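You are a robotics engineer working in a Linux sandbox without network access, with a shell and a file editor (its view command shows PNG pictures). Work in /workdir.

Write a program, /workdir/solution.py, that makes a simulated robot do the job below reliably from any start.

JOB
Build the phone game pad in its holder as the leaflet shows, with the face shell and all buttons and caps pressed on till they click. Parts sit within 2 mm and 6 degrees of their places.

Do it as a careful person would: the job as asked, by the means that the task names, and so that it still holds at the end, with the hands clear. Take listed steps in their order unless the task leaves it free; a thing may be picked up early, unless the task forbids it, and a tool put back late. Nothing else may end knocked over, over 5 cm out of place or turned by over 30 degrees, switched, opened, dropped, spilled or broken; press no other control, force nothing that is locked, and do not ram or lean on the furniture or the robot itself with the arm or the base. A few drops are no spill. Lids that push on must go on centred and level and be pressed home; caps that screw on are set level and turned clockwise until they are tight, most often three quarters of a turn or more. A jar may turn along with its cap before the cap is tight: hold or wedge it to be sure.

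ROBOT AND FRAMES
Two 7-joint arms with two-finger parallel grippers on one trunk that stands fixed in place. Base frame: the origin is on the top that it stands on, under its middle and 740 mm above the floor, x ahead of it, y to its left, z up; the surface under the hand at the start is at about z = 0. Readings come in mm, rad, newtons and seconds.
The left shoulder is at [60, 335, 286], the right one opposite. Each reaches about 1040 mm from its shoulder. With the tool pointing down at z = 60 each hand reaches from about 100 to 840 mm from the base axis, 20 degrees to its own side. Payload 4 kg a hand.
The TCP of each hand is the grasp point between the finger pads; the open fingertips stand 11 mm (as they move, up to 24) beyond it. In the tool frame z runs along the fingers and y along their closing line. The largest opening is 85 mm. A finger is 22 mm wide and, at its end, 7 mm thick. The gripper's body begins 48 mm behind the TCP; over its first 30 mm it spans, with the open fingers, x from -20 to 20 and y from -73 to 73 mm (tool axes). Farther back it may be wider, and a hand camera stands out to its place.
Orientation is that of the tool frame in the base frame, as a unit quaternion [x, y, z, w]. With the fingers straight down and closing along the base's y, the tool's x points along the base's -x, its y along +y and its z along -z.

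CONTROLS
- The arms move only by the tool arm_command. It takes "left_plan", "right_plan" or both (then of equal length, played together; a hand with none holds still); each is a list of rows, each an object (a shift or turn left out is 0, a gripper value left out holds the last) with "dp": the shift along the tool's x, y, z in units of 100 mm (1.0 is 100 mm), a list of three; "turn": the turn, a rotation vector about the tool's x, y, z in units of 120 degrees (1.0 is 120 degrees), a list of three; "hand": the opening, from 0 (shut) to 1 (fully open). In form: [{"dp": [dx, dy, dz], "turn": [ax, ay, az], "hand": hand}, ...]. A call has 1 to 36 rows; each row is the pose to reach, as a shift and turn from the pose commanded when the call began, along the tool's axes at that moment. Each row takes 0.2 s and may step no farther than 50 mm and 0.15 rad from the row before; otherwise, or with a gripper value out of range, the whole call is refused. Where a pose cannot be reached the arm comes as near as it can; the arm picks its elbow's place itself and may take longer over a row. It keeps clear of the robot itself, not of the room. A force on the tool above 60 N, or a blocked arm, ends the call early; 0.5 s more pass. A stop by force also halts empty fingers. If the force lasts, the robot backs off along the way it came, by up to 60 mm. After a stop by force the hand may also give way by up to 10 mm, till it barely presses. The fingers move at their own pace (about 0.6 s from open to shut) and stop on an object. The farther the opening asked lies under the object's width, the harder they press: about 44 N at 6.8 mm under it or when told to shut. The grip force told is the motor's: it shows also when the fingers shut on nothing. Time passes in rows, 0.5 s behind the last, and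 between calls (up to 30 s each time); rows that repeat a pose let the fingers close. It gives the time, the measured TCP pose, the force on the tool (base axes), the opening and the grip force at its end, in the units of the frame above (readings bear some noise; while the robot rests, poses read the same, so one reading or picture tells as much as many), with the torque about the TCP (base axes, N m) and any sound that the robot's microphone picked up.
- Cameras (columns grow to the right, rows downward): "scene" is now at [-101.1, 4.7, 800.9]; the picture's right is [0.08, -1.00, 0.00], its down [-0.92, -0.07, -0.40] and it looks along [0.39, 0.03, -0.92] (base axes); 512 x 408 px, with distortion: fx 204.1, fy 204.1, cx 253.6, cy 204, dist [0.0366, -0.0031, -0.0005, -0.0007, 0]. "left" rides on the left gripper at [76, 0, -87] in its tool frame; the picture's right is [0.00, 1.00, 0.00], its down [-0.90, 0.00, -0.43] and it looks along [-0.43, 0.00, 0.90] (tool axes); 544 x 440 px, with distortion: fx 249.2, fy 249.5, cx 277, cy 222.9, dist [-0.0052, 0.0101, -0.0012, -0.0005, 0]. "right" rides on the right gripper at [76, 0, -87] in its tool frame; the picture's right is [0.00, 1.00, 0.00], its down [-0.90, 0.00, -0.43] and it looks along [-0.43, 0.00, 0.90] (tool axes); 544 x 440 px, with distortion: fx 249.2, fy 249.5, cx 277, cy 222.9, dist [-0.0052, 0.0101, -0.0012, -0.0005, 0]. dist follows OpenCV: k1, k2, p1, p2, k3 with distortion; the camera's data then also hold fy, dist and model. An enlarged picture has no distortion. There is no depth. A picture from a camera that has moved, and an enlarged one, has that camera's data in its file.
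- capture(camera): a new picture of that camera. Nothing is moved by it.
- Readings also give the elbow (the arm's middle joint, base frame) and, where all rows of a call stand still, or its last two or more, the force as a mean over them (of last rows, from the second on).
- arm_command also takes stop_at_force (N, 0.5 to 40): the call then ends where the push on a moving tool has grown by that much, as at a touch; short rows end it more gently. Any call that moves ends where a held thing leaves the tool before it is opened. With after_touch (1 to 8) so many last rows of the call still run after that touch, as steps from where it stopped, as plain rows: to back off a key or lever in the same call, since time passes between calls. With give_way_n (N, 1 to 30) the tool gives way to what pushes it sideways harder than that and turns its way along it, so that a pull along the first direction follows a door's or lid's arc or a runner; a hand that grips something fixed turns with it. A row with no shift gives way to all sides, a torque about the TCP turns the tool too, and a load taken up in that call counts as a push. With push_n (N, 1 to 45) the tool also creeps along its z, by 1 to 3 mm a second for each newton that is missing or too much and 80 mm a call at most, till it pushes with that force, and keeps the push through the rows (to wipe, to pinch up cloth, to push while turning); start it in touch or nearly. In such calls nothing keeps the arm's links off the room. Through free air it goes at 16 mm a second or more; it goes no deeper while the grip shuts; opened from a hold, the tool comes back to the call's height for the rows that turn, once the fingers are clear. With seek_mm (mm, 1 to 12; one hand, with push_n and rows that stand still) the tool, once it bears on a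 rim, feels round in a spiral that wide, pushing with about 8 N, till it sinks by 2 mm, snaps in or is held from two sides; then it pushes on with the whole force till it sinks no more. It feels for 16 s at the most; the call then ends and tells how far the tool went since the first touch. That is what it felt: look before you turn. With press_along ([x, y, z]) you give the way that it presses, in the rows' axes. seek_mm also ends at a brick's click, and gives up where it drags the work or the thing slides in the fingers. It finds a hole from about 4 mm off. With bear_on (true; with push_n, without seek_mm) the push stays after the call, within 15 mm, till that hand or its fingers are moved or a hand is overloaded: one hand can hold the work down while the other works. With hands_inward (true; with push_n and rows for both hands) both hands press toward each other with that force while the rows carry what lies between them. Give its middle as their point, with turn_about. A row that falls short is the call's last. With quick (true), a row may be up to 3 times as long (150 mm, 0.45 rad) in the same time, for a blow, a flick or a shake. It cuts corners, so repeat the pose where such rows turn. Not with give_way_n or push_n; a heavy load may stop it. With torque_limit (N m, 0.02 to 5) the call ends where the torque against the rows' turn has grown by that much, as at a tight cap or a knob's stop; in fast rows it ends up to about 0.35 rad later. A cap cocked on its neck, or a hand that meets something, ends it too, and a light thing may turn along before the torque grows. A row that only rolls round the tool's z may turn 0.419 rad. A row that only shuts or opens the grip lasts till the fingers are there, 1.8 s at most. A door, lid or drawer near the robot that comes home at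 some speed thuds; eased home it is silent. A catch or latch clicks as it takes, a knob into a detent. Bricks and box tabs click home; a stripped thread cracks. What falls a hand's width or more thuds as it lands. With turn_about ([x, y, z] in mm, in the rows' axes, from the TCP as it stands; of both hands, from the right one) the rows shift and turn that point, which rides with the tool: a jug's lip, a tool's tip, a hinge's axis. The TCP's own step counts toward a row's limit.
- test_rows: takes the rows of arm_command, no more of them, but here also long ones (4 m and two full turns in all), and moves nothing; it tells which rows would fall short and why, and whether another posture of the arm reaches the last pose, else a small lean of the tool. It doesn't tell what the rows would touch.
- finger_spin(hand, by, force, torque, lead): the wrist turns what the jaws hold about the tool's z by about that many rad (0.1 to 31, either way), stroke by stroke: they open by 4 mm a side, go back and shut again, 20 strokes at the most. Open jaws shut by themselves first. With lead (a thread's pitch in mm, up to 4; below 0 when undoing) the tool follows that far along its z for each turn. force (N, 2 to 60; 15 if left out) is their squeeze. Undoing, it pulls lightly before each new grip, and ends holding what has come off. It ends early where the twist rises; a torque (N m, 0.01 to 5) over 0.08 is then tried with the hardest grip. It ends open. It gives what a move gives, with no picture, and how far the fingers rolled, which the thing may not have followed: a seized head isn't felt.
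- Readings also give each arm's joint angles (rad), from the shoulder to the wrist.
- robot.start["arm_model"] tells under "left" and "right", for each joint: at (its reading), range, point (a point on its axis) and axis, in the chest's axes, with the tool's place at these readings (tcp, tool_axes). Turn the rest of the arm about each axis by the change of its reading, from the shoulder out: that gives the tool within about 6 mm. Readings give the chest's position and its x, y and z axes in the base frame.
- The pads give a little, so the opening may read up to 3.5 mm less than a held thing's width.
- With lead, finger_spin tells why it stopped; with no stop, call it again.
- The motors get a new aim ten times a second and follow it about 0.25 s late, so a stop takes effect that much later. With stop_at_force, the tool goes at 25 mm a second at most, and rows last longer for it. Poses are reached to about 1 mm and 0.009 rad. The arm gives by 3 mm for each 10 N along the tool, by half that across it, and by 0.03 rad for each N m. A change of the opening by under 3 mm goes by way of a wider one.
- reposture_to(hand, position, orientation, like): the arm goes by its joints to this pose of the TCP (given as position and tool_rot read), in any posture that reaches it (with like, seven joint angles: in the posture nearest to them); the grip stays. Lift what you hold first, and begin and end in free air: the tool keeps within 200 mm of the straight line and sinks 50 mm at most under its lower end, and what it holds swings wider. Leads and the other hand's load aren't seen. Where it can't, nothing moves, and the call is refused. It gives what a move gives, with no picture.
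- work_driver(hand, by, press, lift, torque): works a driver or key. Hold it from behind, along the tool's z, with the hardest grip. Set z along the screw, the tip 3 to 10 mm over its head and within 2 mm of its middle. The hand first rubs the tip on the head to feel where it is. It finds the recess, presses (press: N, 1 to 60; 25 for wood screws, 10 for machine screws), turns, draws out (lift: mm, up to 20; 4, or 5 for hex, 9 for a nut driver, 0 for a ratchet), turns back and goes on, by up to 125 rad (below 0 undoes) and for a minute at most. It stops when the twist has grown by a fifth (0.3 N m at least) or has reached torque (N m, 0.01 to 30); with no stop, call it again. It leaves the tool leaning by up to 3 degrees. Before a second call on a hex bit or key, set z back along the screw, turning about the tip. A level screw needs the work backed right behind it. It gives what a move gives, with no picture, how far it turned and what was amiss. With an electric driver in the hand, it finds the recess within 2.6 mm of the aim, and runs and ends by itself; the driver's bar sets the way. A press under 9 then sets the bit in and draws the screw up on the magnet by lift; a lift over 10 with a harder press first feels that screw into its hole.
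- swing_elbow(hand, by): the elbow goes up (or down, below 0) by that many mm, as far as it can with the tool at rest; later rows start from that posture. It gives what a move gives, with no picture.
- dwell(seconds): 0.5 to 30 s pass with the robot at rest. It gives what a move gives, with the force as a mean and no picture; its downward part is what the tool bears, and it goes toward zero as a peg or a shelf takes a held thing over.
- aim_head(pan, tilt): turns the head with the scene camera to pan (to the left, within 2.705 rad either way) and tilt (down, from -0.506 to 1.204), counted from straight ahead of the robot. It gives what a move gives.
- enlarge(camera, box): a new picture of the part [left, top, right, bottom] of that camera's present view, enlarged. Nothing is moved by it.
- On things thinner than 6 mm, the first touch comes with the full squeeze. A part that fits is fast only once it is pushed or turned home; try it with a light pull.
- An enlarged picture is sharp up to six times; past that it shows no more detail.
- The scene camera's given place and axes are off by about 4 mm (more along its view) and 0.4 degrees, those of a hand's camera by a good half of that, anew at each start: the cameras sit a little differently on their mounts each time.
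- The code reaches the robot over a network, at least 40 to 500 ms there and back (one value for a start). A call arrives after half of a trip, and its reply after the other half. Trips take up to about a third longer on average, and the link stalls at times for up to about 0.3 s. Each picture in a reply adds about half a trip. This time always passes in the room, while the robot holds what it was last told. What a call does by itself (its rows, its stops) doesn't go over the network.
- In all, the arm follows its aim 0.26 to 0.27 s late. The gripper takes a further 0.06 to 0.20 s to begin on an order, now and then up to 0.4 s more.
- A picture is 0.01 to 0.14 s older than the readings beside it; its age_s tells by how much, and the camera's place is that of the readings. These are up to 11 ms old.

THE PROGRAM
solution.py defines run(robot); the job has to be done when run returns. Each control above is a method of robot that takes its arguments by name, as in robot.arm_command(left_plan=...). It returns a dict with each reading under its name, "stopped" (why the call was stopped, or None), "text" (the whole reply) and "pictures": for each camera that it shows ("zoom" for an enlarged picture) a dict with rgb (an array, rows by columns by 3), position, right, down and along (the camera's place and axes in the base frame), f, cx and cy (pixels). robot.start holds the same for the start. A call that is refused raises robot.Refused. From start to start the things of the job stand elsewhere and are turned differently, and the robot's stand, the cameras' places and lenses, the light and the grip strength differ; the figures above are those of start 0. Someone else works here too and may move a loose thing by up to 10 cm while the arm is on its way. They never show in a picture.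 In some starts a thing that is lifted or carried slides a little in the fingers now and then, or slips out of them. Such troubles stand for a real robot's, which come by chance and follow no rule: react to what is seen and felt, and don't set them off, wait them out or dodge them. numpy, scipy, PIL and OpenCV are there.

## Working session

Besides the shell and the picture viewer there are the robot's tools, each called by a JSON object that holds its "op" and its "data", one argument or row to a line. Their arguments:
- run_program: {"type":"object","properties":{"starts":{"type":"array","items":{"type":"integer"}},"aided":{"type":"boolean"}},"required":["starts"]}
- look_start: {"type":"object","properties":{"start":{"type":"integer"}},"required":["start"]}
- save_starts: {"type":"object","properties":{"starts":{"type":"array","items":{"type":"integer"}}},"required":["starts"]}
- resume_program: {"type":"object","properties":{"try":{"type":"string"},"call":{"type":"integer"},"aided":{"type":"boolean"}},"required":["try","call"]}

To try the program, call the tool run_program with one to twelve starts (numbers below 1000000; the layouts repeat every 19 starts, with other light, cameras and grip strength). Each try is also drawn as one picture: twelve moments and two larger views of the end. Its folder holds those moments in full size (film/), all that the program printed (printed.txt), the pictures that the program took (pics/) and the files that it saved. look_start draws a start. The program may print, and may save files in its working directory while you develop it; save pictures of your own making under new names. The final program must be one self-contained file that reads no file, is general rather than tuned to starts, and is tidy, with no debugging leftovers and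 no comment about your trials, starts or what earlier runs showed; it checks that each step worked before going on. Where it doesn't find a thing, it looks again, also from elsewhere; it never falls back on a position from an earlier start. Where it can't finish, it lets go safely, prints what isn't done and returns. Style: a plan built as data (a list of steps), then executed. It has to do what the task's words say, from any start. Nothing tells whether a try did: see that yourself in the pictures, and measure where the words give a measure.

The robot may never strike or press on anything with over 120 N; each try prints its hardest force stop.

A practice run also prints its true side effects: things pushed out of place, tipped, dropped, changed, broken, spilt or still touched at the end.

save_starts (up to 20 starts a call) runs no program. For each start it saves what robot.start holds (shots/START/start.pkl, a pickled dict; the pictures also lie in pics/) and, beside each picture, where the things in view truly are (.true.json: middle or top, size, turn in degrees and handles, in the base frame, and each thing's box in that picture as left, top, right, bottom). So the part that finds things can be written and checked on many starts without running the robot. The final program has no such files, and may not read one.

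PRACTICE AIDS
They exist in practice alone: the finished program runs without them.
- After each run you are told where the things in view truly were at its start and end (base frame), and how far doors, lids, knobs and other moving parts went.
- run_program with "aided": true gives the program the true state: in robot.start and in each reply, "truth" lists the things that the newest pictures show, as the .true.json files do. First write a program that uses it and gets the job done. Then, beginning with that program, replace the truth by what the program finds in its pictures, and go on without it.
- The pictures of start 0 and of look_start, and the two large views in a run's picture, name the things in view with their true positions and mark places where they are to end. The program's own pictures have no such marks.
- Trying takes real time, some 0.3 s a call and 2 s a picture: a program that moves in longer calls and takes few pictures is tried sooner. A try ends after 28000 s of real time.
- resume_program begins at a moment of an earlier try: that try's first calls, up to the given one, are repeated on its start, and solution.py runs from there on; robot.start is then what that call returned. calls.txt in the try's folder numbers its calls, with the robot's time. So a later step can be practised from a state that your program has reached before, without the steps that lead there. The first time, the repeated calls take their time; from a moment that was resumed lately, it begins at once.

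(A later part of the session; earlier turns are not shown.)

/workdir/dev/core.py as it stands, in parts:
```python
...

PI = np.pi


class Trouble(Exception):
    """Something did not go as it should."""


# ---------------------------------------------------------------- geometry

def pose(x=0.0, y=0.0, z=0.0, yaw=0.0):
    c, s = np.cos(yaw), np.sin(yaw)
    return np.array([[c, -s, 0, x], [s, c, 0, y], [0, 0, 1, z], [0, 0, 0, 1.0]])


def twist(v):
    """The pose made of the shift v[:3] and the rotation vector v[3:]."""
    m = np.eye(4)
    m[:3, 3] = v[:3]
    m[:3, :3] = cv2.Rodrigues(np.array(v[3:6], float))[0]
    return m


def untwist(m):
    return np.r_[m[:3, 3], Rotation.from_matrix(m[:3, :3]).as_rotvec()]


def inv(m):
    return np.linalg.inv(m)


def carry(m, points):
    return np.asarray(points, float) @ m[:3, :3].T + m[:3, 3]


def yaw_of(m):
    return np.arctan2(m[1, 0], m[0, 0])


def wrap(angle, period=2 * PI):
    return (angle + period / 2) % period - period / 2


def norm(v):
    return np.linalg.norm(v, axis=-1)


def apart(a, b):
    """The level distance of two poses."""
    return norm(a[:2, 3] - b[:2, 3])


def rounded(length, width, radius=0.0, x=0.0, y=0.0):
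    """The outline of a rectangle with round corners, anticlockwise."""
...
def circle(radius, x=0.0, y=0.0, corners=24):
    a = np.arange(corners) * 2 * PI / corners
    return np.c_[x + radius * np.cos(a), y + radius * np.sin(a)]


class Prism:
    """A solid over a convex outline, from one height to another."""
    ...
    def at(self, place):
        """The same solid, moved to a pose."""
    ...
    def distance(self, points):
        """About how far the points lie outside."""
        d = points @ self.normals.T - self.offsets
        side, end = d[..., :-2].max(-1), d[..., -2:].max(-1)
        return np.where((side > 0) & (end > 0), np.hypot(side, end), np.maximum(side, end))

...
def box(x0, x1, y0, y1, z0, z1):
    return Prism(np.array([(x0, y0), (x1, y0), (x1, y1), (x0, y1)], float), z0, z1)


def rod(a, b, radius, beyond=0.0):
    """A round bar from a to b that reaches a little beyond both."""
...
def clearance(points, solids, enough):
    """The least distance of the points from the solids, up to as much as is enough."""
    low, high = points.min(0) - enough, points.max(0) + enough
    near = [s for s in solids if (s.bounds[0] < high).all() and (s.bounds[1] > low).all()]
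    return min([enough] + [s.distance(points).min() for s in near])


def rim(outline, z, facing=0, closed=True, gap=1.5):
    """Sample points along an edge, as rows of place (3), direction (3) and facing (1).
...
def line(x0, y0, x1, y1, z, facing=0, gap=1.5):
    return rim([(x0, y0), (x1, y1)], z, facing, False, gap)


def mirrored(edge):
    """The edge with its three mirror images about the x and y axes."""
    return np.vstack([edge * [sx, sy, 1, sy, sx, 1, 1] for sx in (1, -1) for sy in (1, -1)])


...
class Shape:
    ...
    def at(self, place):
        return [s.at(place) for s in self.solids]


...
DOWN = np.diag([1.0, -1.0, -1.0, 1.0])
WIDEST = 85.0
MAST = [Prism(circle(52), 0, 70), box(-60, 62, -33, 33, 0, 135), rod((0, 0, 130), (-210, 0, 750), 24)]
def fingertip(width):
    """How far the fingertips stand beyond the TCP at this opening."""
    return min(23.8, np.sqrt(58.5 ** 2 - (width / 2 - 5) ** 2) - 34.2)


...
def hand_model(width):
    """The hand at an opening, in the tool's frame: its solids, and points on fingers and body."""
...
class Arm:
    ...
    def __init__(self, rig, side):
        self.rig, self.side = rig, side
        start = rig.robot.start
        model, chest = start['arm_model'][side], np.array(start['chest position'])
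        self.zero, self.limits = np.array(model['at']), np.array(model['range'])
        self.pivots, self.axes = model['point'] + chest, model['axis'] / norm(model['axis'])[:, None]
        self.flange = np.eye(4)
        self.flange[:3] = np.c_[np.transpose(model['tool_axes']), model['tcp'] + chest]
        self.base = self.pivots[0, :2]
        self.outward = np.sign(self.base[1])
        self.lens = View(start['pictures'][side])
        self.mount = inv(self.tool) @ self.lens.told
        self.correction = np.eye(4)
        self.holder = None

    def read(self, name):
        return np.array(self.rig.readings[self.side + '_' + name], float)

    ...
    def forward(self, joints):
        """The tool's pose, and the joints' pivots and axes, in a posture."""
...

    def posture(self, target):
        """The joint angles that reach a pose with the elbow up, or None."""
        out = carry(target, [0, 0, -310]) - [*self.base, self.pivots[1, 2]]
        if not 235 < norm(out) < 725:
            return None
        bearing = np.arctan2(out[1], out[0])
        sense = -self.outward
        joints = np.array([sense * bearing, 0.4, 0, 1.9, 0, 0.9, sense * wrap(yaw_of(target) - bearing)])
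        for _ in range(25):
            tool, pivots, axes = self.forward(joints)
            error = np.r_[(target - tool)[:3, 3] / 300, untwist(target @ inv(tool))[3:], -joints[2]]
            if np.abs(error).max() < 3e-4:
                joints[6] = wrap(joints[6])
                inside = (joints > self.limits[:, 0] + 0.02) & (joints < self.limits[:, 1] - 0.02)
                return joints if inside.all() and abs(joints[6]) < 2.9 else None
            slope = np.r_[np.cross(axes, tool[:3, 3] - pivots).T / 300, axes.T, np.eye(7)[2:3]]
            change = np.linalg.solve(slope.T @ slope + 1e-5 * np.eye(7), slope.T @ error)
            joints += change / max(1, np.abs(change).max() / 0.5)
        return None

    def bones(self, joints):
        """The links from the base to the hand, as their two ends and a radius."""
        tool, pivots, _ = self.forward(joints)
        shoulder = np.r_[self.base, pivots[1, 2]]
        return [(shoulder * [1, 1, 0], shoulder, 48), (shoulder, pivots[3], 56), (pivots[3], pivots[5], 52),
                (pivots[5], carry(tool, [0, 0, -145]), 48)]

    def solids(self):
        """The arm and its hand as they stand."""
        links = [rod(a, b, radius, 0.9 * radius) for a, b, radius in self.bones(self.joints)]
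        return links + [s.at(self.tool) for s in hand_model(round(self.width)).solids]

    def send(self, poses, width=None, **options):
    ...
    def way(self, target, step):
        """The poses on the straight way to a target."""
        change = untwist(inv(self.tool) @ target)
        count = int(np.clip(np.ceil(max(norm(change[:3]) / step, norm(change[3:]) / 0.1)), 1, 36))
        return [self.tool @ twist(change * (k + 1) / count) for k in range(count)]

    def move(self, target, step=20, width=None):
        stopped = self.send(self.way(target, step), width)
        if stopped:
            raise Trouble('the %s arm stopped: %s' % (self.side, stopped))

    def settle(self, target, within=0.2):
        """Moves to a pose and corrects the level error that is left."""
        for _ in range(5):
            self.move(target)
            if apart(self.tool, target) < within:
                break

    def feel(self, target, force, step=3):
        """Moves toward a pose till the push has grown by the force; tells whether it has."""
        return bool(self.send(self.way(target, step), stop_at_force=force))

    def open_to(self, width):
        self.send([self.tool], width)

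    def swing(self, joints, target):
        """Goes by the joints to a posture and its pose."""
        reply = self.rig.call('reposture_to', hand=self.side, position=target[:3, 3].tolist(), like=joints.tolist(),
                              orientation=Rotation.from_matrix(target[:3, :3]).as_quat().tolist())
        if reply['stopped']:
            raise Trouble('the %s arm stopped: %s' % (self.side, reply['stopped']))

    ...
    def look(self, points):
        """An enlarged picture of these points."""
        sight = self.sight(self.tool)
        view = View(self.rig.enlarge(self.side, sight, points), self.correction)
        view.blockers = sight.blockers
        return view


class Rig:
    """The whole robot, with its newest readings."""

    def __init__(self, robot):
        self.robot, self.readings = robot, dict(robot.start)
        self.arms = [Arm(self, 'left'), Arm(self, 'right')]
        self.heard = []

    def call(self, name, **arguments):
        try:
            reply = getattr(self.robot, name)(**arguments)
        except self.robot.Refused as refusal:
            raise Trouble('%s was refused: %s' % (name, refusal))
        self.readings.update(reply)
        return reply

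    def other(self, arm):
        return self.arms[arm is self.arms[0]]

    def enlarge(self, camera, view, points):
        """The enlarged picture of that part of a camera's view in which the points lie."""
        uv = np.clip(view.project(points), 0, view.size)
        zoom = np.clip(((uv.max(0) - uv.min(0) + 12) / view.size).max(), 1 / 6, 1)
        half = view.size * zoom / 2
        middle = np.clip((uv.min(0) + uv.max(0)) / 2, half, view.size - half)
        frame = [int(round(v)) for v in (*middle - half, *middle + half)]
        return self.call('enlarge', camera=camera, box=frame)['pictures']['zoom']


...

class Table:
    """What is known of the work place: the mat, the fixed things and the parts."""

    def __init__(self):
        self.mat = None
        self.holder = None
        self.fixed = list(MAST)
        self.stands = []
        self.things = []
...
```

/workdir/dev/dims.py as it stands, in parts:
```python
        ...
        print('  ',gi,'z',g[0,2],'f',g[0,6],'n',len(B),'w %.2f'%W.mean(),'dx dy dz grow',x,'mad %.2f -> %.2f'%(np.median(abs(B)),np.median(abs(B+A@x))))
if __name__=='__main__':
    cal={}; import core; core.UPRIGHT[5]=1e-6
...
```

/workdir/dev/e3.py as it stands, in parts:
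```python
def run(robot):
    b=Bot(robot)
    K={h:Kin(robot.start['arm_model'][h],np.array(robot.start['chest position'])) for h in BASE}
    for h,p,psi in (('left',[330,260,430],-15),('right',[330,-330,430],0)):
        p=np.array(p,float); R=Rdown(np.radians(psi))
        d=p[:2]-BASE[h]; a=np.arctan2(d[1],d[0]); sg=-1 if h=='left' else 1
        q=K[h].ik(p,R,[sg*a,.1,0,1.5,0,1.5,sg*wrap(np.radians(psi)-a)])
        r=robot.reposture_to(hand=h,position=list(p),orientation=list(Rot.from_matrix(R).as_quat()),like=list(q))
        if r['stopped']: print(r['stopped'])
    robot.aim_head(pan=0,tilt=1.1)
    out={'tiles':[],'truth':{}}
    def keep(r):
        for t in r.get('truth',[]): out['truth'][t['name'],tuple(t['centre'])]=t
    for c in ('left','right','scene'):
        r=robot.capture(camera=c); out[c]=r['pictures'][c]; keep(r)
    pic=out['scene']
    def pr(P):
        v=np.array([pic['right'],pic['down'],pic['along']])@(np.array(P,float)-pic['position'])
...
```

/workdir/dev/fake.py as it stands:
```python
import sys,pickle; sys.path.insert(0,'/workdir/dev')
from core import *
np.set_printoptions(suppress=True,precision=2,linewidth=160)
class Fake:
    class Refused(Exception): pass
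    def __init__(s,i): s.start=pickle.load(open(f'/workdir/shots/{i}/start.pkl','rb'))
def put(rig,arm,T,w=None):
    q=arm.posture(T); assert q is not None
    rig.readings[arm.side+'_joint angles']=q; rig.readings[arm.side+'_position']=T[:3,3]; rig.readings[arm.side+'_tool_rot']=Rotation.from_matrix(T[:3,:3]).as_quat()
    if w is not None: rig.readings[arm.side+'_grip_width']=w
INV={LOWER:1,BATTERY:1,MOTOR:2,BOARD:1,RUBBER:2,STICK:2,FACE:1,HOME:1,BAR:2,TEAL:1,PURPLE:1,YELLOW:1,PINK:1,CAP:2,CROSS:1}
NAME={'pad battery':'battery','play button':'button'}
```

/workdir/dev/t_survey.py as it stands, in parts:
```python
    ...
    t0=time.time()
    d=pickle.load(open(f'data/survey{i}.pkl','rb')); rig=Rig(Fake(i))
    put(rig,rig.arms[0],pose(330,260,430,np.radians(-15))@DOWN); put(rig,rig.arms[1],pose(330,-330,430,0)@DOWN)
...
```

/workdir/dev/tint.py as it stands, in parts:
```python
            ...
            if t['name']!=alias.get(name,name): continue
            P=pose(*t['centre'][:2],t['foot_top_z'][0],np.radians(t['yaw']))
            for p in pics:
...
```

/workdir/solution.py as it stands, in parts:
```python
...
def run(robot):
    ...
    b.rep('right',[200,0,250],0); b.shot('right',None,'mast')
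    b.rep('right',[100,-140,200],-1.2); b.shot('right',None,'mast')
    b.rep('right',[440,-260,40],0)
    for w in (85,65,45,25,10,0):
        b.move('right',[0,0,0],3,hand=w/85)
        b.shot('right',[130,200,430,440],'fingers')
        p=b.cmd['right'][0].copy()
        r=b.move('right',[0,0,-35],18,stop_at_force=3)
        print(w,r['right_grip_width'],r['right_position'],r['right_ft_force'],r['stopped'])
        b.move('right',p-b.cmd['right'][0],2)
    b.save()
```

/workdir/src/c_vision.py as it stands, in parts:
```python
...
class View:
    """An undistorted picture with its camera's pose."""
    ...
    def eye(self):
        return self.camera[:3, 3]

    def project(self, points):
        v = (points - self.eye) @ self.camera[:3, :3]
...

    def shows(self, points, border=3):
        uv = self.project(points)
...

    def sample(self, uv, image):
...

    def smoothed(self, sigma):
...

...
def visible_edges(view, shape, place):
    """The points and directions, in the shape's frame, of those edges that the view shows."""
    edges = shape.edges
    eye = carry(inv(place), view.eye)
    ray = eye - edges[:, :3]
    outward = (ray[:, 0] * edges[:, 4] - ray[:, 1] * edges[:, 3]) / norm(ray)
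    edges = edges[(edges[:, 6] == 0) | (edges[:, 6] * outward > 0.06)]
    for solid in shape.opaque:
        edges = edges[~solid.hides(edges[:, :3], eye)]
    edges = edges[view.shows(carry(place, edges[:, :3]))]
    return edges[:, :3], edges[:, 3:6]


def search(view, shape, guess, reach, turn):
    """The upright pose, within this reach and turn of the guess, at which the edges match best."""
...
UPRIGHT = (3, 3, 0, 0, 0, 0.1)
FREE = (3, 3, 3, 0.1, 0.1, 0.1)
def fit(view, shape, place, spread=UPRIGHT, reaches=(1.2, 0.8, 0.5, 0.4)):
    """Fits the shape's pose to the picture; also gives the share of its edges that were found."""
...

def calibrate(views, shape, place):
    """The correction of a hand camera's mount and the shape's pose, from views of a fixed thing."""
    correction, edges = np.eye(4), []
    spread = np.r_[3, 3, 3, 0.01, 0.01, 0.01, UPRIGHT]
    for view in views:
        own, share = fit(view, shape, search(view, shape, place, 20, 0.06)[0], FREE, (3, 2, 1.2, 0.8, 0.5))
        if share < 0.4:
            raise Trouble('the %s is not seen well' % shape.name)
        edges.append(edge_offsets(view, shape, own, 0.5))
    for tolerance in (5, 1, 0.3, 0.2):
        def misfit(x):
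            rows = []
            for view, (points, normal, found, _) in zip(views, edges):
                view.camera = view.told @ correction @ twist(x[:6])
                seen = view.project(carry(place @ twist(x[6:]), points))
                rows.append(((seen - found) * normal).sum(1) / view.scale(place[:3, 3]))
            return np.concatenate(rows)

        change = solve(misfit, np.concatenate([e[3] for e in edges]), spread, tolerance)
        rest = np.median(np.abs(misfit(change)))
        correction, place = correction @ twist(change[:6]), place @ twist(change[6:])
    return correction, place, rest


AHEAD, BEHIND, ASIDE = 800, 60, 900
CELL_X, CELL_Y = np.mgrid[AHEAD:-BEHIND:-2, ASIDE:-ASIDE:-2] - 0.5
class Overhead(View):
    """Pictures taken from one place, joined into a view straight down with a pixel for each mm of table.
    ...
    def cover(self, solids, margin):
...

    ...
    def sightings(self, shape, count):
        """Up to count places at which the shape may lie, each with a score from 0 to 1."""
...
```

View /workdir/tmp/a.png

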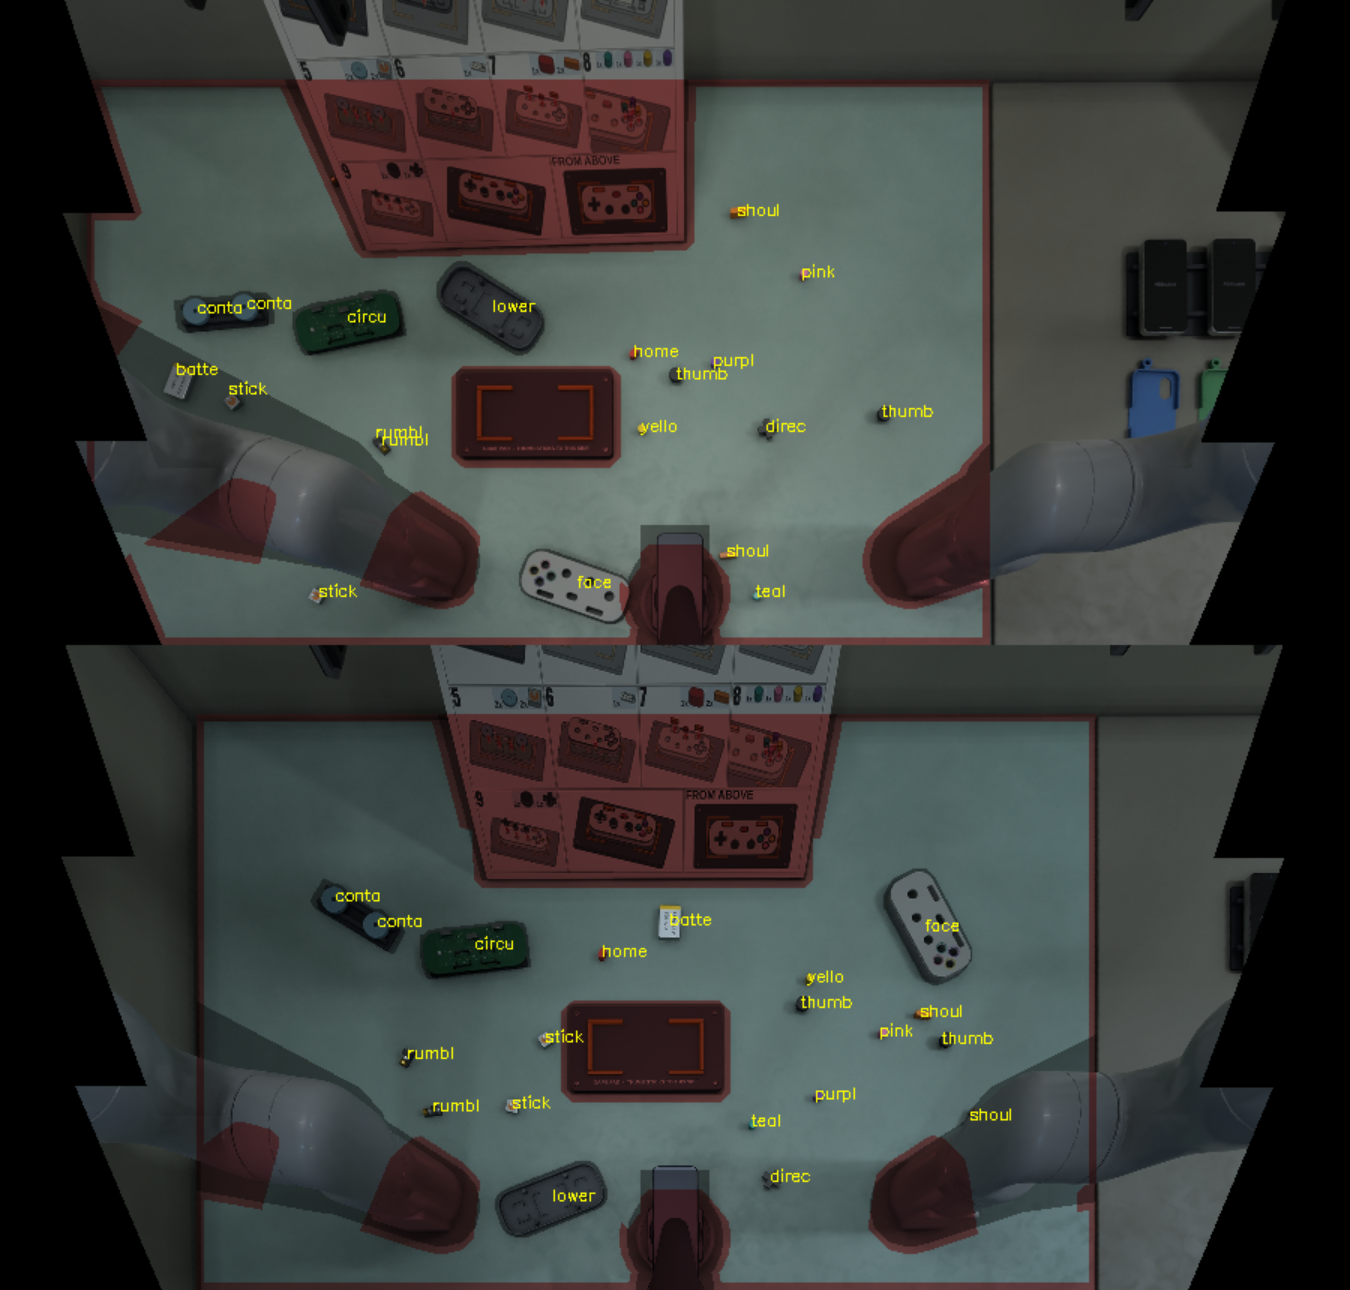

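```bash
cd /workdir; cat > src/b_parts.py <<'E'
# ---------------------------------------------------------------- the parts

# A tint is a colour against the mat's, in logarithms: brightness, then red and blue less green.
WHITE, SILVER, GREY = (0.48, 0.10, 0.05), (0.31, 0.09, 0.07), (-0.07, 0.09, 0.11)
SLATE, BLACK, GREEN = (-0.40, 0.10, 0.11), (-0.63, 0.11, 0.08), (-0.27, -0.50, -0.27)
ORANGE, BRASS, RED = (-0.05, 0.63, -0.65), (0.05, 0.33, -0.80), (-0.65, 1.10, 0.0)
BLUE, GOLD = (0.40, -0.15, 0.15), (0.30, 0.28, -1.25)


@dataclass(eq=False)
class Shape:
    """A kind of thing: what it looks like and how the fingers can take it."""
    name: str
    body: Prism                   # a solid that encloses it
    solids: list                  # what stands up from it, hiding edges or barring fingers
    edges: list
    patches: list                 # tints, each with points that have it; the main one first
    period: float = 2 * PI        # the turn that maps it on itself; 0 if it is round
    spans: tuple = ()             # turns of the hand with the width between the fingers; the best first
    tip: float = 0.0              # the height of the fingertips over its underside in a grip
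    rest: float = 0.0             # the height of the stand that it comes on
    even: tuple = ()              # sets of points that look even only if it lies the right way round

    def __post_init__(self):
        self.groups = self.edges  #D
        self.edges = np.vstack(self.edges)
        self.height, self.radius = self.body.high, norm(self.body.outline).max()
        self.large = self.radius > 50


def spots(outline, z):
    return np.c_[outline, np.full(len(outline), z)]


def block(name, length, width, radius, height, tint, tip):
    body = Prism(rounded(length, width, radius), 0, height)
    gap = np.clip(length / 25, 0.5, 1)
    edges = [rim(body.outline, height - 0.4, 0, gap=gap), rim(body.outline, 0.5, 1, gap=gap)]
    return Shape(name, body, [body], edges, [(tint, spots(body.outline[::2] * 0.5, height))],
                 PI if length > width else 0, ((0, width), (PI / 2, length)), tip)


def holder_shape():
    plate = rounded(200, 110, 7)
    walls = [Prism(rounded(45, 4.7, 0, x, y), 12, 17.6) for x in (-52.7, 52.7) for y in (-32.9, 32.9)]
    walls += [Prism(rounded(4.7, 61, 0, x, 0), 12, 17.6) for x in (-72.9, 72.9)]
    edges = [rim(plate, 12, -1, gap=4),
             *[mirrored(line(74, 35.3, 31, 35.3, z, facing)) for z, facing in ((17.6, -1), (12, 1))],
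             *[mirrored(line(75.25, 0, 75.25, 34, z, facing)) for z, facing in ((17.6, -1), (12, 1))]]
    patches = [(SLATE, spots(rounded(176, 88, 9), 12)), (ORANGE, mirrored(line(35, 33, 70, 33, 17, gap=8))[:, :3])]
    return Shape('holder', Prism(plate, 0, 12), walls, edges, patches, PI)


def lower_shape():
    outline = rounded(139.6, 59.6, 19.8)
    posts = [Prism(circle(3, x, y), 2, 12) for x in (-29, 29) for y in (-22, 22)]
    pins = [Prism(circle(2.1, x, -22), 12, 17.5) for x in (-29, 29)]
    edges = [rim(outline, 10.4, -1, gap=2.5), rim(rounded(140, 60, 20), 0.3, 1, gap=2.5),
             rim(rounded(136, 56, 18), 2, -1, gap=2.5),
             mirrored(line(21.4, 0, 21.4, 14, 2, -1)), mirrored(line(22.9, 0, 22.9, 15, 4.4, -1)),
             mirrored(line(21, 14.4, 12, 14.4, 2, -1)), mirrored(line(22, 15.9, 12, 15.9, 4.4, -1)),
             mirrored(line(50, 12.4, 39, 12.4, 2, -1)), mirrored(line(52, 13.9, 37, 13.9, 4.4, -1)),
             np.vstack([rim(p.outline, 12, 0, gap=1) for p in posts])]
    tops = [spots(np.r_[circle(1, x, 22), circle(2, x, 22)], 12) for x in (-29, 29)]
    return Shape('lower shell', Prism(outline, 0, 12), posts + pins, edges, [(GREY, spots(rounded(116, 16, 8), 2))],
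                 spans=((0, 60),), tip=2.5, even=tops)


def board_shape():
    outline = rounded(135, 55, 18)
    switches = [Prism(rounded(13.5, 5.5, 0, x, y), 1.6, 6.6) for x, y in ((-34, 22.5), (0, 14), (34, 22.5))]
    brackets = [Prism(rounded(19.8, 19.8, 0, x, -12), 1.6, 4.2) for x in (-16.3, 16.3)]
    edges = [rim(outline, 1.5, -1, gap=2.5), rim(outline, 0, 1, gap=2.5),
             *[rim(s.outline, 6.6, 0, gap=1) for s in switches],
             *[rim(circle(2.6, x, -22), 1.6, 0, gap=1) for x in (-29, 29)],
             *[rim(circle(2.4, x, -2), 4, 0, gap=1) for x in (-46, 46)]]
    return Shape('circuit board', Prism(outline, 0, 6.6), switches + brackets, edges,
                 [(GREEN, spots(rounded(126, 44, 16), 1.6))], spans=((0, 55),), tip=-1.0, rest=11)


def face_shape():
    holes = [rounded(23.2, 7.2, 2.5, -34, 22.4), rounded(23.2, 7.2, 2.5, 34, 22.4), rounded(14.8, 8.8, 4.3, 0, 13.9),
             circle(6, -16.4, -12), circle(6, 16.4, -12), circle(6.4, -45.8, -2)]
    buttons = [(34.4, -2), (46, 9.6), (57.6, -2), (46, -13.6)]
    outline = rounded(140, 60, 20)
    edges = [rim(outline, 16, 0, gap=2.5), *[rim(h, 15.8, 1) for h in holes], *[rim(h, 13.4, -1) for h in holes],
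             *[rim(circle(7.1, *b), 16.4) for b in buttons]]
    patches = [(WHITE, spots([(x, 4) for x in range(-30, 21, 5)] + [(x, -25) for x in range(-45, 46, 15)], 16))]
    return Shape('face shell', Prism(outline, 0, 16.4), [], edges, patches, spans=((0, 60),), tip=5.0)


def battery_shape():
    shape = block('battery', 41.7, 27.7, 2, 8, WHITE, 2.8)
    shape.patches.append((GOLD, spots([(-18.3, y) for y in (-8, 0, 8)], 8)))
    shape.period = 2 * PI
    return shape


def motor_shape():
    base, clamp = Prism(rounded(12, 24, 0.8), 0, 2.5), Prism(rounded(12, 8, 0.8, 0, -4), 0, 9.7)
    edges = [rim(base.outline, 0.4, 1, gap=0.7), rim(base.outline, 2.2, -1, gap=0.7), rim(clamp.outline, 9.4, gap=0.7)]
    patches = [(BLACK, spots(rounded(7, 4, 1, 0, -4), 9.7)), (BRASS, spots(rounded(4, 2, 0.5, 0, 8), 8))]
    return Shape('rumble motor', Prism(base.outline, 0, 9.7), [base, clamp, Prism(rounded(8, 22.5), 2.5, 9)],
                 edges, patches, spans=((PI / 2, 12), (0, 24)), tip=3.2)


def stick_shape():
    cube = Prism(rounded(15.7, 15.7, 0.6), 0, 8)
    edges = [rim(cube.outline, 7.8, gap=0.7), rim(cube.outline, 0.4, 1, gap=0.7), rim(circle(5.5), 8, gap=0.7)]
    patches = [(SILVER, spots(rounded(12.5, 12.5, 0.8), 8)), (ORANGE, spots(circle(3.8, corners=8), 8))]
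    return Shape('stick module', Prism(cube.outline, 0, 16), [cube, Prism(circle(2), 8, 16)], edges, patches,
                 PI / 2, ((0, 16),), 3.5)


def rubber_shape():
    body = Prism(circle(16.5, corners=48), 0, 5)
    edges = [rim(body.outline, 5, gap=1), rim(body.outline, 0, 1, gap=1), rim(circle(2.7), 5, gap=0.7)]
    return Shape('contact rubber', body, [body], edges, [(BLUE, spots(circle(10, corners=8), 5))],
                 0, ((0, 33),), 1.3, rest=11)


def cap_shape():
    disc = Prism(circle(9, corners=48), 7, 14.6)
    edges = [rim(disc.outline, 14.2, -1, gap=0.7), rim(disc.outline, 7, 1, gap=0.7)]
    return Shape('thumb cap', Prism(circle(9), 0, 14.6), [disc], edges, [(BLACK, spots(circle(6, corners=8), 14.6))],
                 0, ((0, 18),), 8.5)


def cross_shape():
    arms = [Prism(rounded(25, 8, 1), 9, 14.6), Prism(rounded(8, 25, 1), 9, 14.6)]
    edges = np.vstack([rim(arm.outline, z, facing, gap=0.7) for arm in arms for z, facing in ((14.35, -1), (9, 1))])
    return Shape('direction cross', Prism(circle(13), 0, 14.6), arms, [edges[np.abs(edges[:, :2]).max(1) > 4.5]],
                 [(BLACK, spots(circle(9, corners=4), 14.6))], PI / 2, ((0, 25),), 9.8)


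HOLDER, LOWER, BOARD, FACE, BATTERY = holder_shape(), lower_shape(), board_shape(), face_shape(), battery_shape()
MOTOR, STICK, RUBBER, CAP, CROSS = motor_shape(), stick_shape(), rubber_shape(), cap_shape(), cross_shape()
BAR = block('shoulder bar', 22, 6, 2, 12, ORANGE, 7.0)
HOME = block('home button', 14, 8, 3.9, 11, RED, 6.0)
TEAL = block('teal button', 10, 10, 5, 12, (0.13, -0.85, 0.03), 7.0)
PURPLE = block('purple button', 10, 10, 5, 12, (-0.48, 0.54, 0.80), 7.0)
YELLOW = block('yellow button', 10, 10, 5, 12, GOLD, 7.0)
PINK = block('pink button', 10, 10, 5, 12, (0.0, 0.52, 0.27), 7.0)


# ---------------------------------------------------------------- the plan

# A part goes to its seat in the frame of the part that it goes onto. It starts to fit in at the
# given depth over the seat, the fingers let go of it at the given height, and it may have to click.
Step = namedtuple('Step', 'shape onto seat depth let_go clicks', defaults=(0.0, False))

PLAN = [
    Step(LOWER, HOLDER, pose(0, 0, 12), 6),
    Step(BATTERY, LOWER, pose(0, 0, 2), 3),
    Step(MOTOR, LOWER, pose(-44.5, 0, 2), 3),
    Step(MOTOR, LOWER, pose(44.5, 0, 2), 3),
    Step(BOARD, LOWER, pose(0, 0, 12), 6),
    Step(RUBBER, BOARD, pose(-46, -2, 1.6), 5),
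    Step(RUBBER, BOARD, pose(46, -2, 1.6), 5),
    Step(STICK, BOARD, pose(-16.3, -12, 1.6), 3),
    Step(STICK, BOARD, pose(16.3, -12, 1.6), 3),
    Step(FACE, LOWER, pose(0, 0, 10.4), 11, 0.0, True),
    Step(HOME, FACE, pose(0, 13.9, 8.2), 8.5, 2.8, True),
    Step(BAR, FACE, pose(-34, 22.4, 8.2), 8.5, 1.8, True),
    Step(BAR, FACE, pose(34, 22.4, 8.2), 8.5, 1.8, True),
    Step(PURPLE, FACE, pose(46, 9.6, 8.2), 8.5, 1.8, True),
    Step(TEAL, FACE, pose(34.4, -2, 8.2), 8.5, 1.8, True),
    Step(PINK, FACE, pose(46, -13.6, 8.2), 8.5, 1.8, True),
    Step(YELLOW, FACE, pose(57.6, -2, 8.2), 8.5, 1.8, True),
    Step(CAP, FACE, pose(-16.35, -12, 11.2), 8.5, 0.0, True),
    Step(CAP, FACE, pose(16.35, -12, 11.2), 8.5, 0.0, True),
    Step(CROSS, FACE, pose(-45.8, -2, 8.2), 8.5, 0.0, True),
]


E
python3 - <<'E'
s=open('/workdir/src/c_vision.py').read()
s=s.replace("for solid in shape.opaque:","for solid in shape.solids:")
s=s.replace('''def calibrate(views, shape, place):
    """The correction of a hand camera's mount and the shape's pose, from views of a fixed thing."""
    correction, edges = np.eye(4), []
    spread = np.r_[3, 3, 3, 0.01, 0.01, 0.01, UPRIGHT]
    for view in views:
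        own, share = fit(view, shape, search(view, shape, place, 20, 0.06)[0], FREE, (3, 2, 1.2, 0.8, 0.5))
''','''def recognise(view, shape, guess, reach, turn):
    """The pose of a shape that lies near the guess, or turned by half, and the share of its edges found."""
    found = []
    for half in (0, PI) if shape.period > PI else (0,):
        place, share = fit(view, shape, search(view, shape, guess @ pose(yaw=half), reach, turn)[0])
        greys = [view.sample(view.project(carry(place, points))[None], view.smoothed(1)).sum(-1) for points in shape.even]
        doubt = 0.03 * half / PI + 3 * sum(grey.std() / grey.mean() for grey in greys)
        found.append((share - doubt, place, share))
    log('recognise', shape.name, [round(f[0], 2) for f in found])  #D
    return max(found, key=lambda f: f[0])[1:]


def calibrate(views, shape, place, freedom):
    """The correction of a camera's mount and the shape's pose, from views of a fixed thing."""
    correction, edges = np.eye(4), []
    spread = np.r_[4, 4, 4, 0.007, 0.007, 0.007, freedom]
    for view in views:
        own, share = fit(view, shape, search(view, shape, place, 25, 0.06)[0], FREE, (3, 2, 1.2, 0.8, 0.5))
''')
open('/workdir/src/c_vision.py','w').write(s)
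s=open('/workdir/src/a_head.py').read()
s=s.replace("PI = np.pi\n","PI = np.pi\nnp.set_printoptions(suppress=True, precision=2, linewidth=160)  #D\nRECORD = []  #D\n\n\ndef log(*words):  #D\n    print(' ', *[('%.2f' % w) if isinstance(w, (float, np.floating)) else w for w in words], flush=True)  #D\n",1)
open('/workdir/src/a_head.py','w').write(s)
s=open('/workdir/src/d_robot.py').read()
s=s.replace('''    def bones(self, joints):
        """The links from the base to the hand, as their two ends and a radius."""
        tool, pivots, _ = self.forward(joints)
        shoulder = np.r_[self.base, pivots[1, 2]]
        return [(shoulder * [1, 1, 0], shoulder, 48), (shoulder, pivots[3], 56), (pivots[3], pivots[5], 52),
                (pivots[5], carry(tool, [0, 0, -145]), 48)]

    def solids(self):
        """The arm and its hand as they stand."""
        links = [rod(a, b, radius, 0.9 * radius) for a, b, radius in self.bones(self.joints)]
        return links + [s.at(self.tool) for s in hand_model(round(self.width)).solids]
''','''    def bones(self, joints):
        """The tool's pose, and the ends of the links: base, shoulder, elbow, wrist and hand."""
        tool, pivots, _ = self.forward(joints)
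        ends = [[*self.base, 0], [*self.base, pivots[1, 2]], pivots[3], pivots[5], carry(tool, [0, 0, -175])]
        return tool, np.array(ends)

    def solids(self, joints):
        """The links from the base on, and the hand, in a posture."""
        tool, ends = self.bones(joints)
        links = [rod(a, b, radius, 0.9 * radius) for a, b, radius in zip(ends, ends[1:], (47, 56, 52, 47))]
        return links + [s.at(tool) for s in hand_model(round(self.width)).solids]
''')
s=s.replace('''        self.holder = None

    def read''','''        self.holder = None
        self.parked = self.joints

    def read''')
s=s.replace("""        self.readings.update(reply)
        return reply""","""        self.readings.update(reply)
        if set(reply) - KEYS:  #D
            log('>>', {k: reply[k] for k in set(reply) - KEYS})  #D
        if reply['stopped']:  #D
            log('>> stopped', reply['stopped'][:150])  #D
        return reply""")
s=s.replace("        self.heard = []\n","        KEYS.update(robot.start)  #D\n").replace("class Rig:","KEYS = {'truth'}  #D\n\n\nclass Rig:")
s=s.replace("""        view.blockers = sight.blockers
        return view""","""        view.blockers = sight.blockers
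        RECORD.append((self.side, self.tool, self.width, view.rgb, view.told, view.camera, view.f, view.centre))  #D
        return view""")
open('/workdir/src/d_robot.py','w').write(s)
E
cat > src/e_table.py <<'E'
# ---------------------------------------------------------------- the table

@dataclass(eq=False)
class Thing:
    shape: Shape
    place: np.ndarray

    @property
    def body(self):
        return self.shape.body.at(self.place)

    def overlaps(self, other):
        """Whether the two could not both lie where they are thought to."""
        def intrudes(a, b):
            middle = carry(inv(b.place), a.place[:3, 3]) * [1, 1, 0] + [0, 0, 1]
            return b.shape.body.distance(middle) < a.shape.spans[0][1] / 2 - 1
        return intrudes(self, other) or intrudes(other, self)


def largest(marks):
    """The largest connected run or patch of the marks."""
    labels, count = ndimage.label(marks)
    if not count:
        raise Trouble('the head camera does not show the work place')
    return labels == np.bincount(labels[marks]).argmax()


class Table:
    """What is known of the work place, at first from a view of the head camera."""

    def __init__(self, view):
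        self.mat = self.find_mat(view)
        back, left = CELL_X[self.mat].max(), CELL_Y[self.mat].max()
        walls = [box(back + 15, 2000, -2000, 2000, 0, 2000), box(-2000, 2000, left + 15, 2000, 0, 2000)]
        self.tall = MAST + walls + [self.find_leaflet(view)]
        self.holder = self.find_holder(view)
        self.stands = []
        self.loose = []
        self.built = []           # the parts of the pad, each with its place in the holder's frame
        self.mistaken = []        # sightings that a closer look did not bear out
        self.unseen = self.mat.copy()

    @staticmethod
    def find_mat(view):
        near = (CELL_X > 0) & (CELL_X < 450)
        view.level(near & (np.abs(CELL_Y) < 350))
        across = largest((view.plain & near).sum(0) > 0.3 * (view.free & near).sum(0))
        along = largest(view.plain[:, across].sum(1) > 0.15 * view.free[:, across].sum(1))
        return along[:, None] & across

    def find_leaflet(self, view):
        """A solid round the leaflet, which leans back from its foot."""
        paper = np.pad(view.tints[..., 0] > 0.2, ((1, 0), (0, 0)), constant_values=True)
        paper = ndimage.binary_fill_holes(paper)[1:] & self.mat & (CELL_X > 350)
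        paper = ndimage.maximum_filter(largest(ndimage.minimum_filter(paper, 41)), 41)
        cells = np.c_[CELL_X[paper], CELL_Y[paper]]
        left, right = (cells[(cells @ (-1, side)).argmax()] for side in (0.5, -0.5))
        (dx, dy), half = left - right, norm(left - right) / 2 + 3
        upright = pose(*(left + right) / 2, 0, np.arctan2(-dx, dy)) @ twist([0, 0, 0, PI / 2, 0, 0])
        return Prism(np.array([(-3, 0), (195, 0), (195, 270), (125, 270)]), -half, half).at(upright)

    @staticmethod
    def find_holder(view):
        """The holder's pose; its side for the thumb sticks faces the robot."""
        score, place = max(view.sightings(HOLDER, 3), key=lambda s: s[0], default=(0, None))
        if score < 0.3:
            raise Trouble('the holder is not seen')
        return pose(*place[:2, 3], 0, wrap(yaw_of(place) + PI / 2, PI) - PI / 2)

    def fixed(self):
        pad = [part.shape.body.at(self.holder @ part.place) for part in self.built]
        return self.tall + self.stands + pad + [s.at(self.holder) for s in [HOLDER.body] + HOLDER.solids]

    def solids(self, but=None):
        return self.fixed() + [thing.body for thing in self.loose if thing is not but]

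    def missing(self):
        return Counter(step.shape for step in PLAN) - Counter(t.shape for t in self.loose + self.built)

    def find_parts(self, view):
        """Adds those of the missing parts that the view shows, the large ones and those on stands first."""
        view.free &= self.mat
        view.cover(self.fixed()[:len(self.tall)] + self.fixed()[len(self.tall) + len(self.stands):], 2)
        if view.free.sum() < 500:
            return
        self.unseen &= ~ndimage.binary_erosion(view.free, iterations=5)
        view.level(view.free)
        for first in (True, False):
            view.cover([thing.body for thing in self.loose] + ([] if first else self.stands), 4)
            found = [(score, Thing(shape, place)) for shape, count in self.missing().items()
                     if (shape.large or shape.rest > 0) == first for score, place in view.sightings(shape, count + 5)]
            for score, thing in sorted(found, key=lambda f: -f[0]):
                known = self.loose + [t for t in self.mistaken if t.shape is thing.shape]
                DEBUG.append((score, thing.shape.name, thing.place[:2, 3], any(thing.overlaps(t) for t in known), self.missing()[thing.shape]))  #D
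                if score > 0.38 and self.missing()[thing.shape] and not any(thing.overlaps(t) for t in known):
                    self.loose.append(thing)
            self.note_stands()

    def note_stands(self):
        """The board comes on a block and the rubbers on a rail; both stay when the parts are taken."""
        board, rubbers = ([t.place for t in self.loose if t.shape is s and t.place[2, 3] > 5] for s in (BOARD, RUBBER))
        stands = [box(-66, 66, -23.5, 23.5, -11, 0).at(place) for place in board]
        if len(rubbers) == 2 and apart(*rubbers) < 90:
            middle, (dx, dy) = (rubbers[0] + rubbers[1])[:2, 3] / 2, (rubbers[0] - rubbers[1])[:2, 3]
            stands.append(box(-58, 58, -15, 15, 0, 11).at(pose(*middle, 0, np.arctan2(dy, dx))))
        self.stands = stands + [s for s in self.stands if clearance(s.corners.mean(0)[None], stands, 1) > 0]


DEBUG = []  #D
E
cat > src/f_plan.py <<'E'
# ---------------------------------------------------------------- finding ways

HOVER = 65.0
LIMB = 58.0

# A way to take a part: the arm, the tool's pose in the part's frame, the part's width between the
# fingers and the opening on the way to it. The turn says which of the part's like poses is meant.
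Grip = namedtuple('Grip', 'arm hold width opening turn')


def hold_at(turn, shift, tip, width, tilt=0.0):
    """The tool's pose in a part's frame, with the lowest fingertip at this height and the hand leaning by tilt."""
    corner = np.sign(tilt) * pose(x=1)[:3, 3]
    lean = twist([*2 * corner, 0, tilt, 0]) @ pose(*-11 * corner)
    return pose(z=tip, yaw=turn) @ pose(x=shift) @ lean @ pose(z=fingertip(width)) @ DOWN


def drawn_back(tool, by=HOVER):
    return tool @ pose(z=-by)


def like_turns(shape):
    return np.arange(0, 2 * PI - 0.01, shape.period or PI / 12)


class Planner:
    """Works out grips, viewpoints and routes that keep the arms clear of everything known."""

    def __init__(self, rig, table):
        self.rig, self.table = rig, table

    def obstacles(self, arm, but=None):
        """The solids on the table, the other arm where it waits, and the arm's own foot."""
        other = self.rig.other(arm)
        return self.table.solids(but) + other.solids(other.parked) + arm.solids(arm.parked)[:1]

    @staticmethod
    def hand_room(tool, width, solids, enough=6.0):
        """The fingers' distance from the solids; the rest of the hand has to keep farther off."""
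        hand = hand_model(round(width))
        body = carry(tool, hand.body)
        return min(clearance(carry(tool, hand.fingers), solids, enough),
                   clearance(body, solids, enough + 4) - 4, body[:, 2].min() - 4)

    def arm_room(self, arm, joints, solids):
        """The links' distance from the solids."""
        _, ends = arm.bones(joints)
        axis = np.linspace(ends[1:-1], ends[2:], 12).reshape(-1, 3)
        return clearance(axis, solids[:-1], LIMB + 30) - LIMB

    def reaches(self, arm, tools, solids):
        """The arm's posture at the first of these poses, if it can take them all; else None."""
        postures = []
        for tool in tools:
            postures.append(arm.posture(tool))
            if postures[-1] is None or self.arm_room(arm, postures[-1], solids) < 0:
                return None
        return postures[0] if np.ptp(postures, axis=0).max() < 1.2 else None

    def approach_room(self, tool, width, opening, solids):
        """The room that the hand has on its way down to a grip and while it shuts."""
        room = self.hand_room(tool, width, solids)
        for back in (0, 8, 30, HOVER):
            if room > 0:
                room = min(room, self.hand_room(drawn_back(tool, back), opening, solids))
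        return room

    def seat_holds(self, step):
        """The holds with which the fingers fit in at a step's seat, each with a cost."""
        shape, table = step.shape, self.table
        seat = self.seat(step) @ pose(z=step.let_go)
        solids = HOLDER.solids + [s.at(part.place) for part in table.built for s in part.shape.solids]
        (turn, width), holds = shape.spans[0], []
        shifts = (0, -14, 14) if shape.large else (0, -3, 3, -6, 6)
        for extra, shift in product({*like_turns(shape).round(4), round(PI, 4)}, shifts):
            hold = hold_at(turn + extra, shift, shape.tip, width)
            room = min(clearance(carry(seat @ hold, hand_model(round(w)).fingers), solids, 2.5) for w in (width, width + 3))
            if room > 0.7:
                holds.append((abs(shift) / max(shifts) - room, hold))
        return sorted(holds, key=lambda h: h[0])

    def seat(self, step):
        """A step's seat in the holder's frame."""
        base = next((part.place for part in self.table.built if part.shape is step.onto), np.eye(4))
        return base @ step.seat

    def direct_grip(self, thing, step, banned):
        """The best grip with which one arm can both take the thing and put it in its seat."""
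        shape, width, options = thing.shape, thing.shape.spans[0][1], []
        for arm in self.rig.arms:
            solids = self.obstacles(arm, thing)
            seat = arm.holder @ self.seat(step) @ pose(z=step.let_go)
            for cost, hold in self.seat_holds(step):
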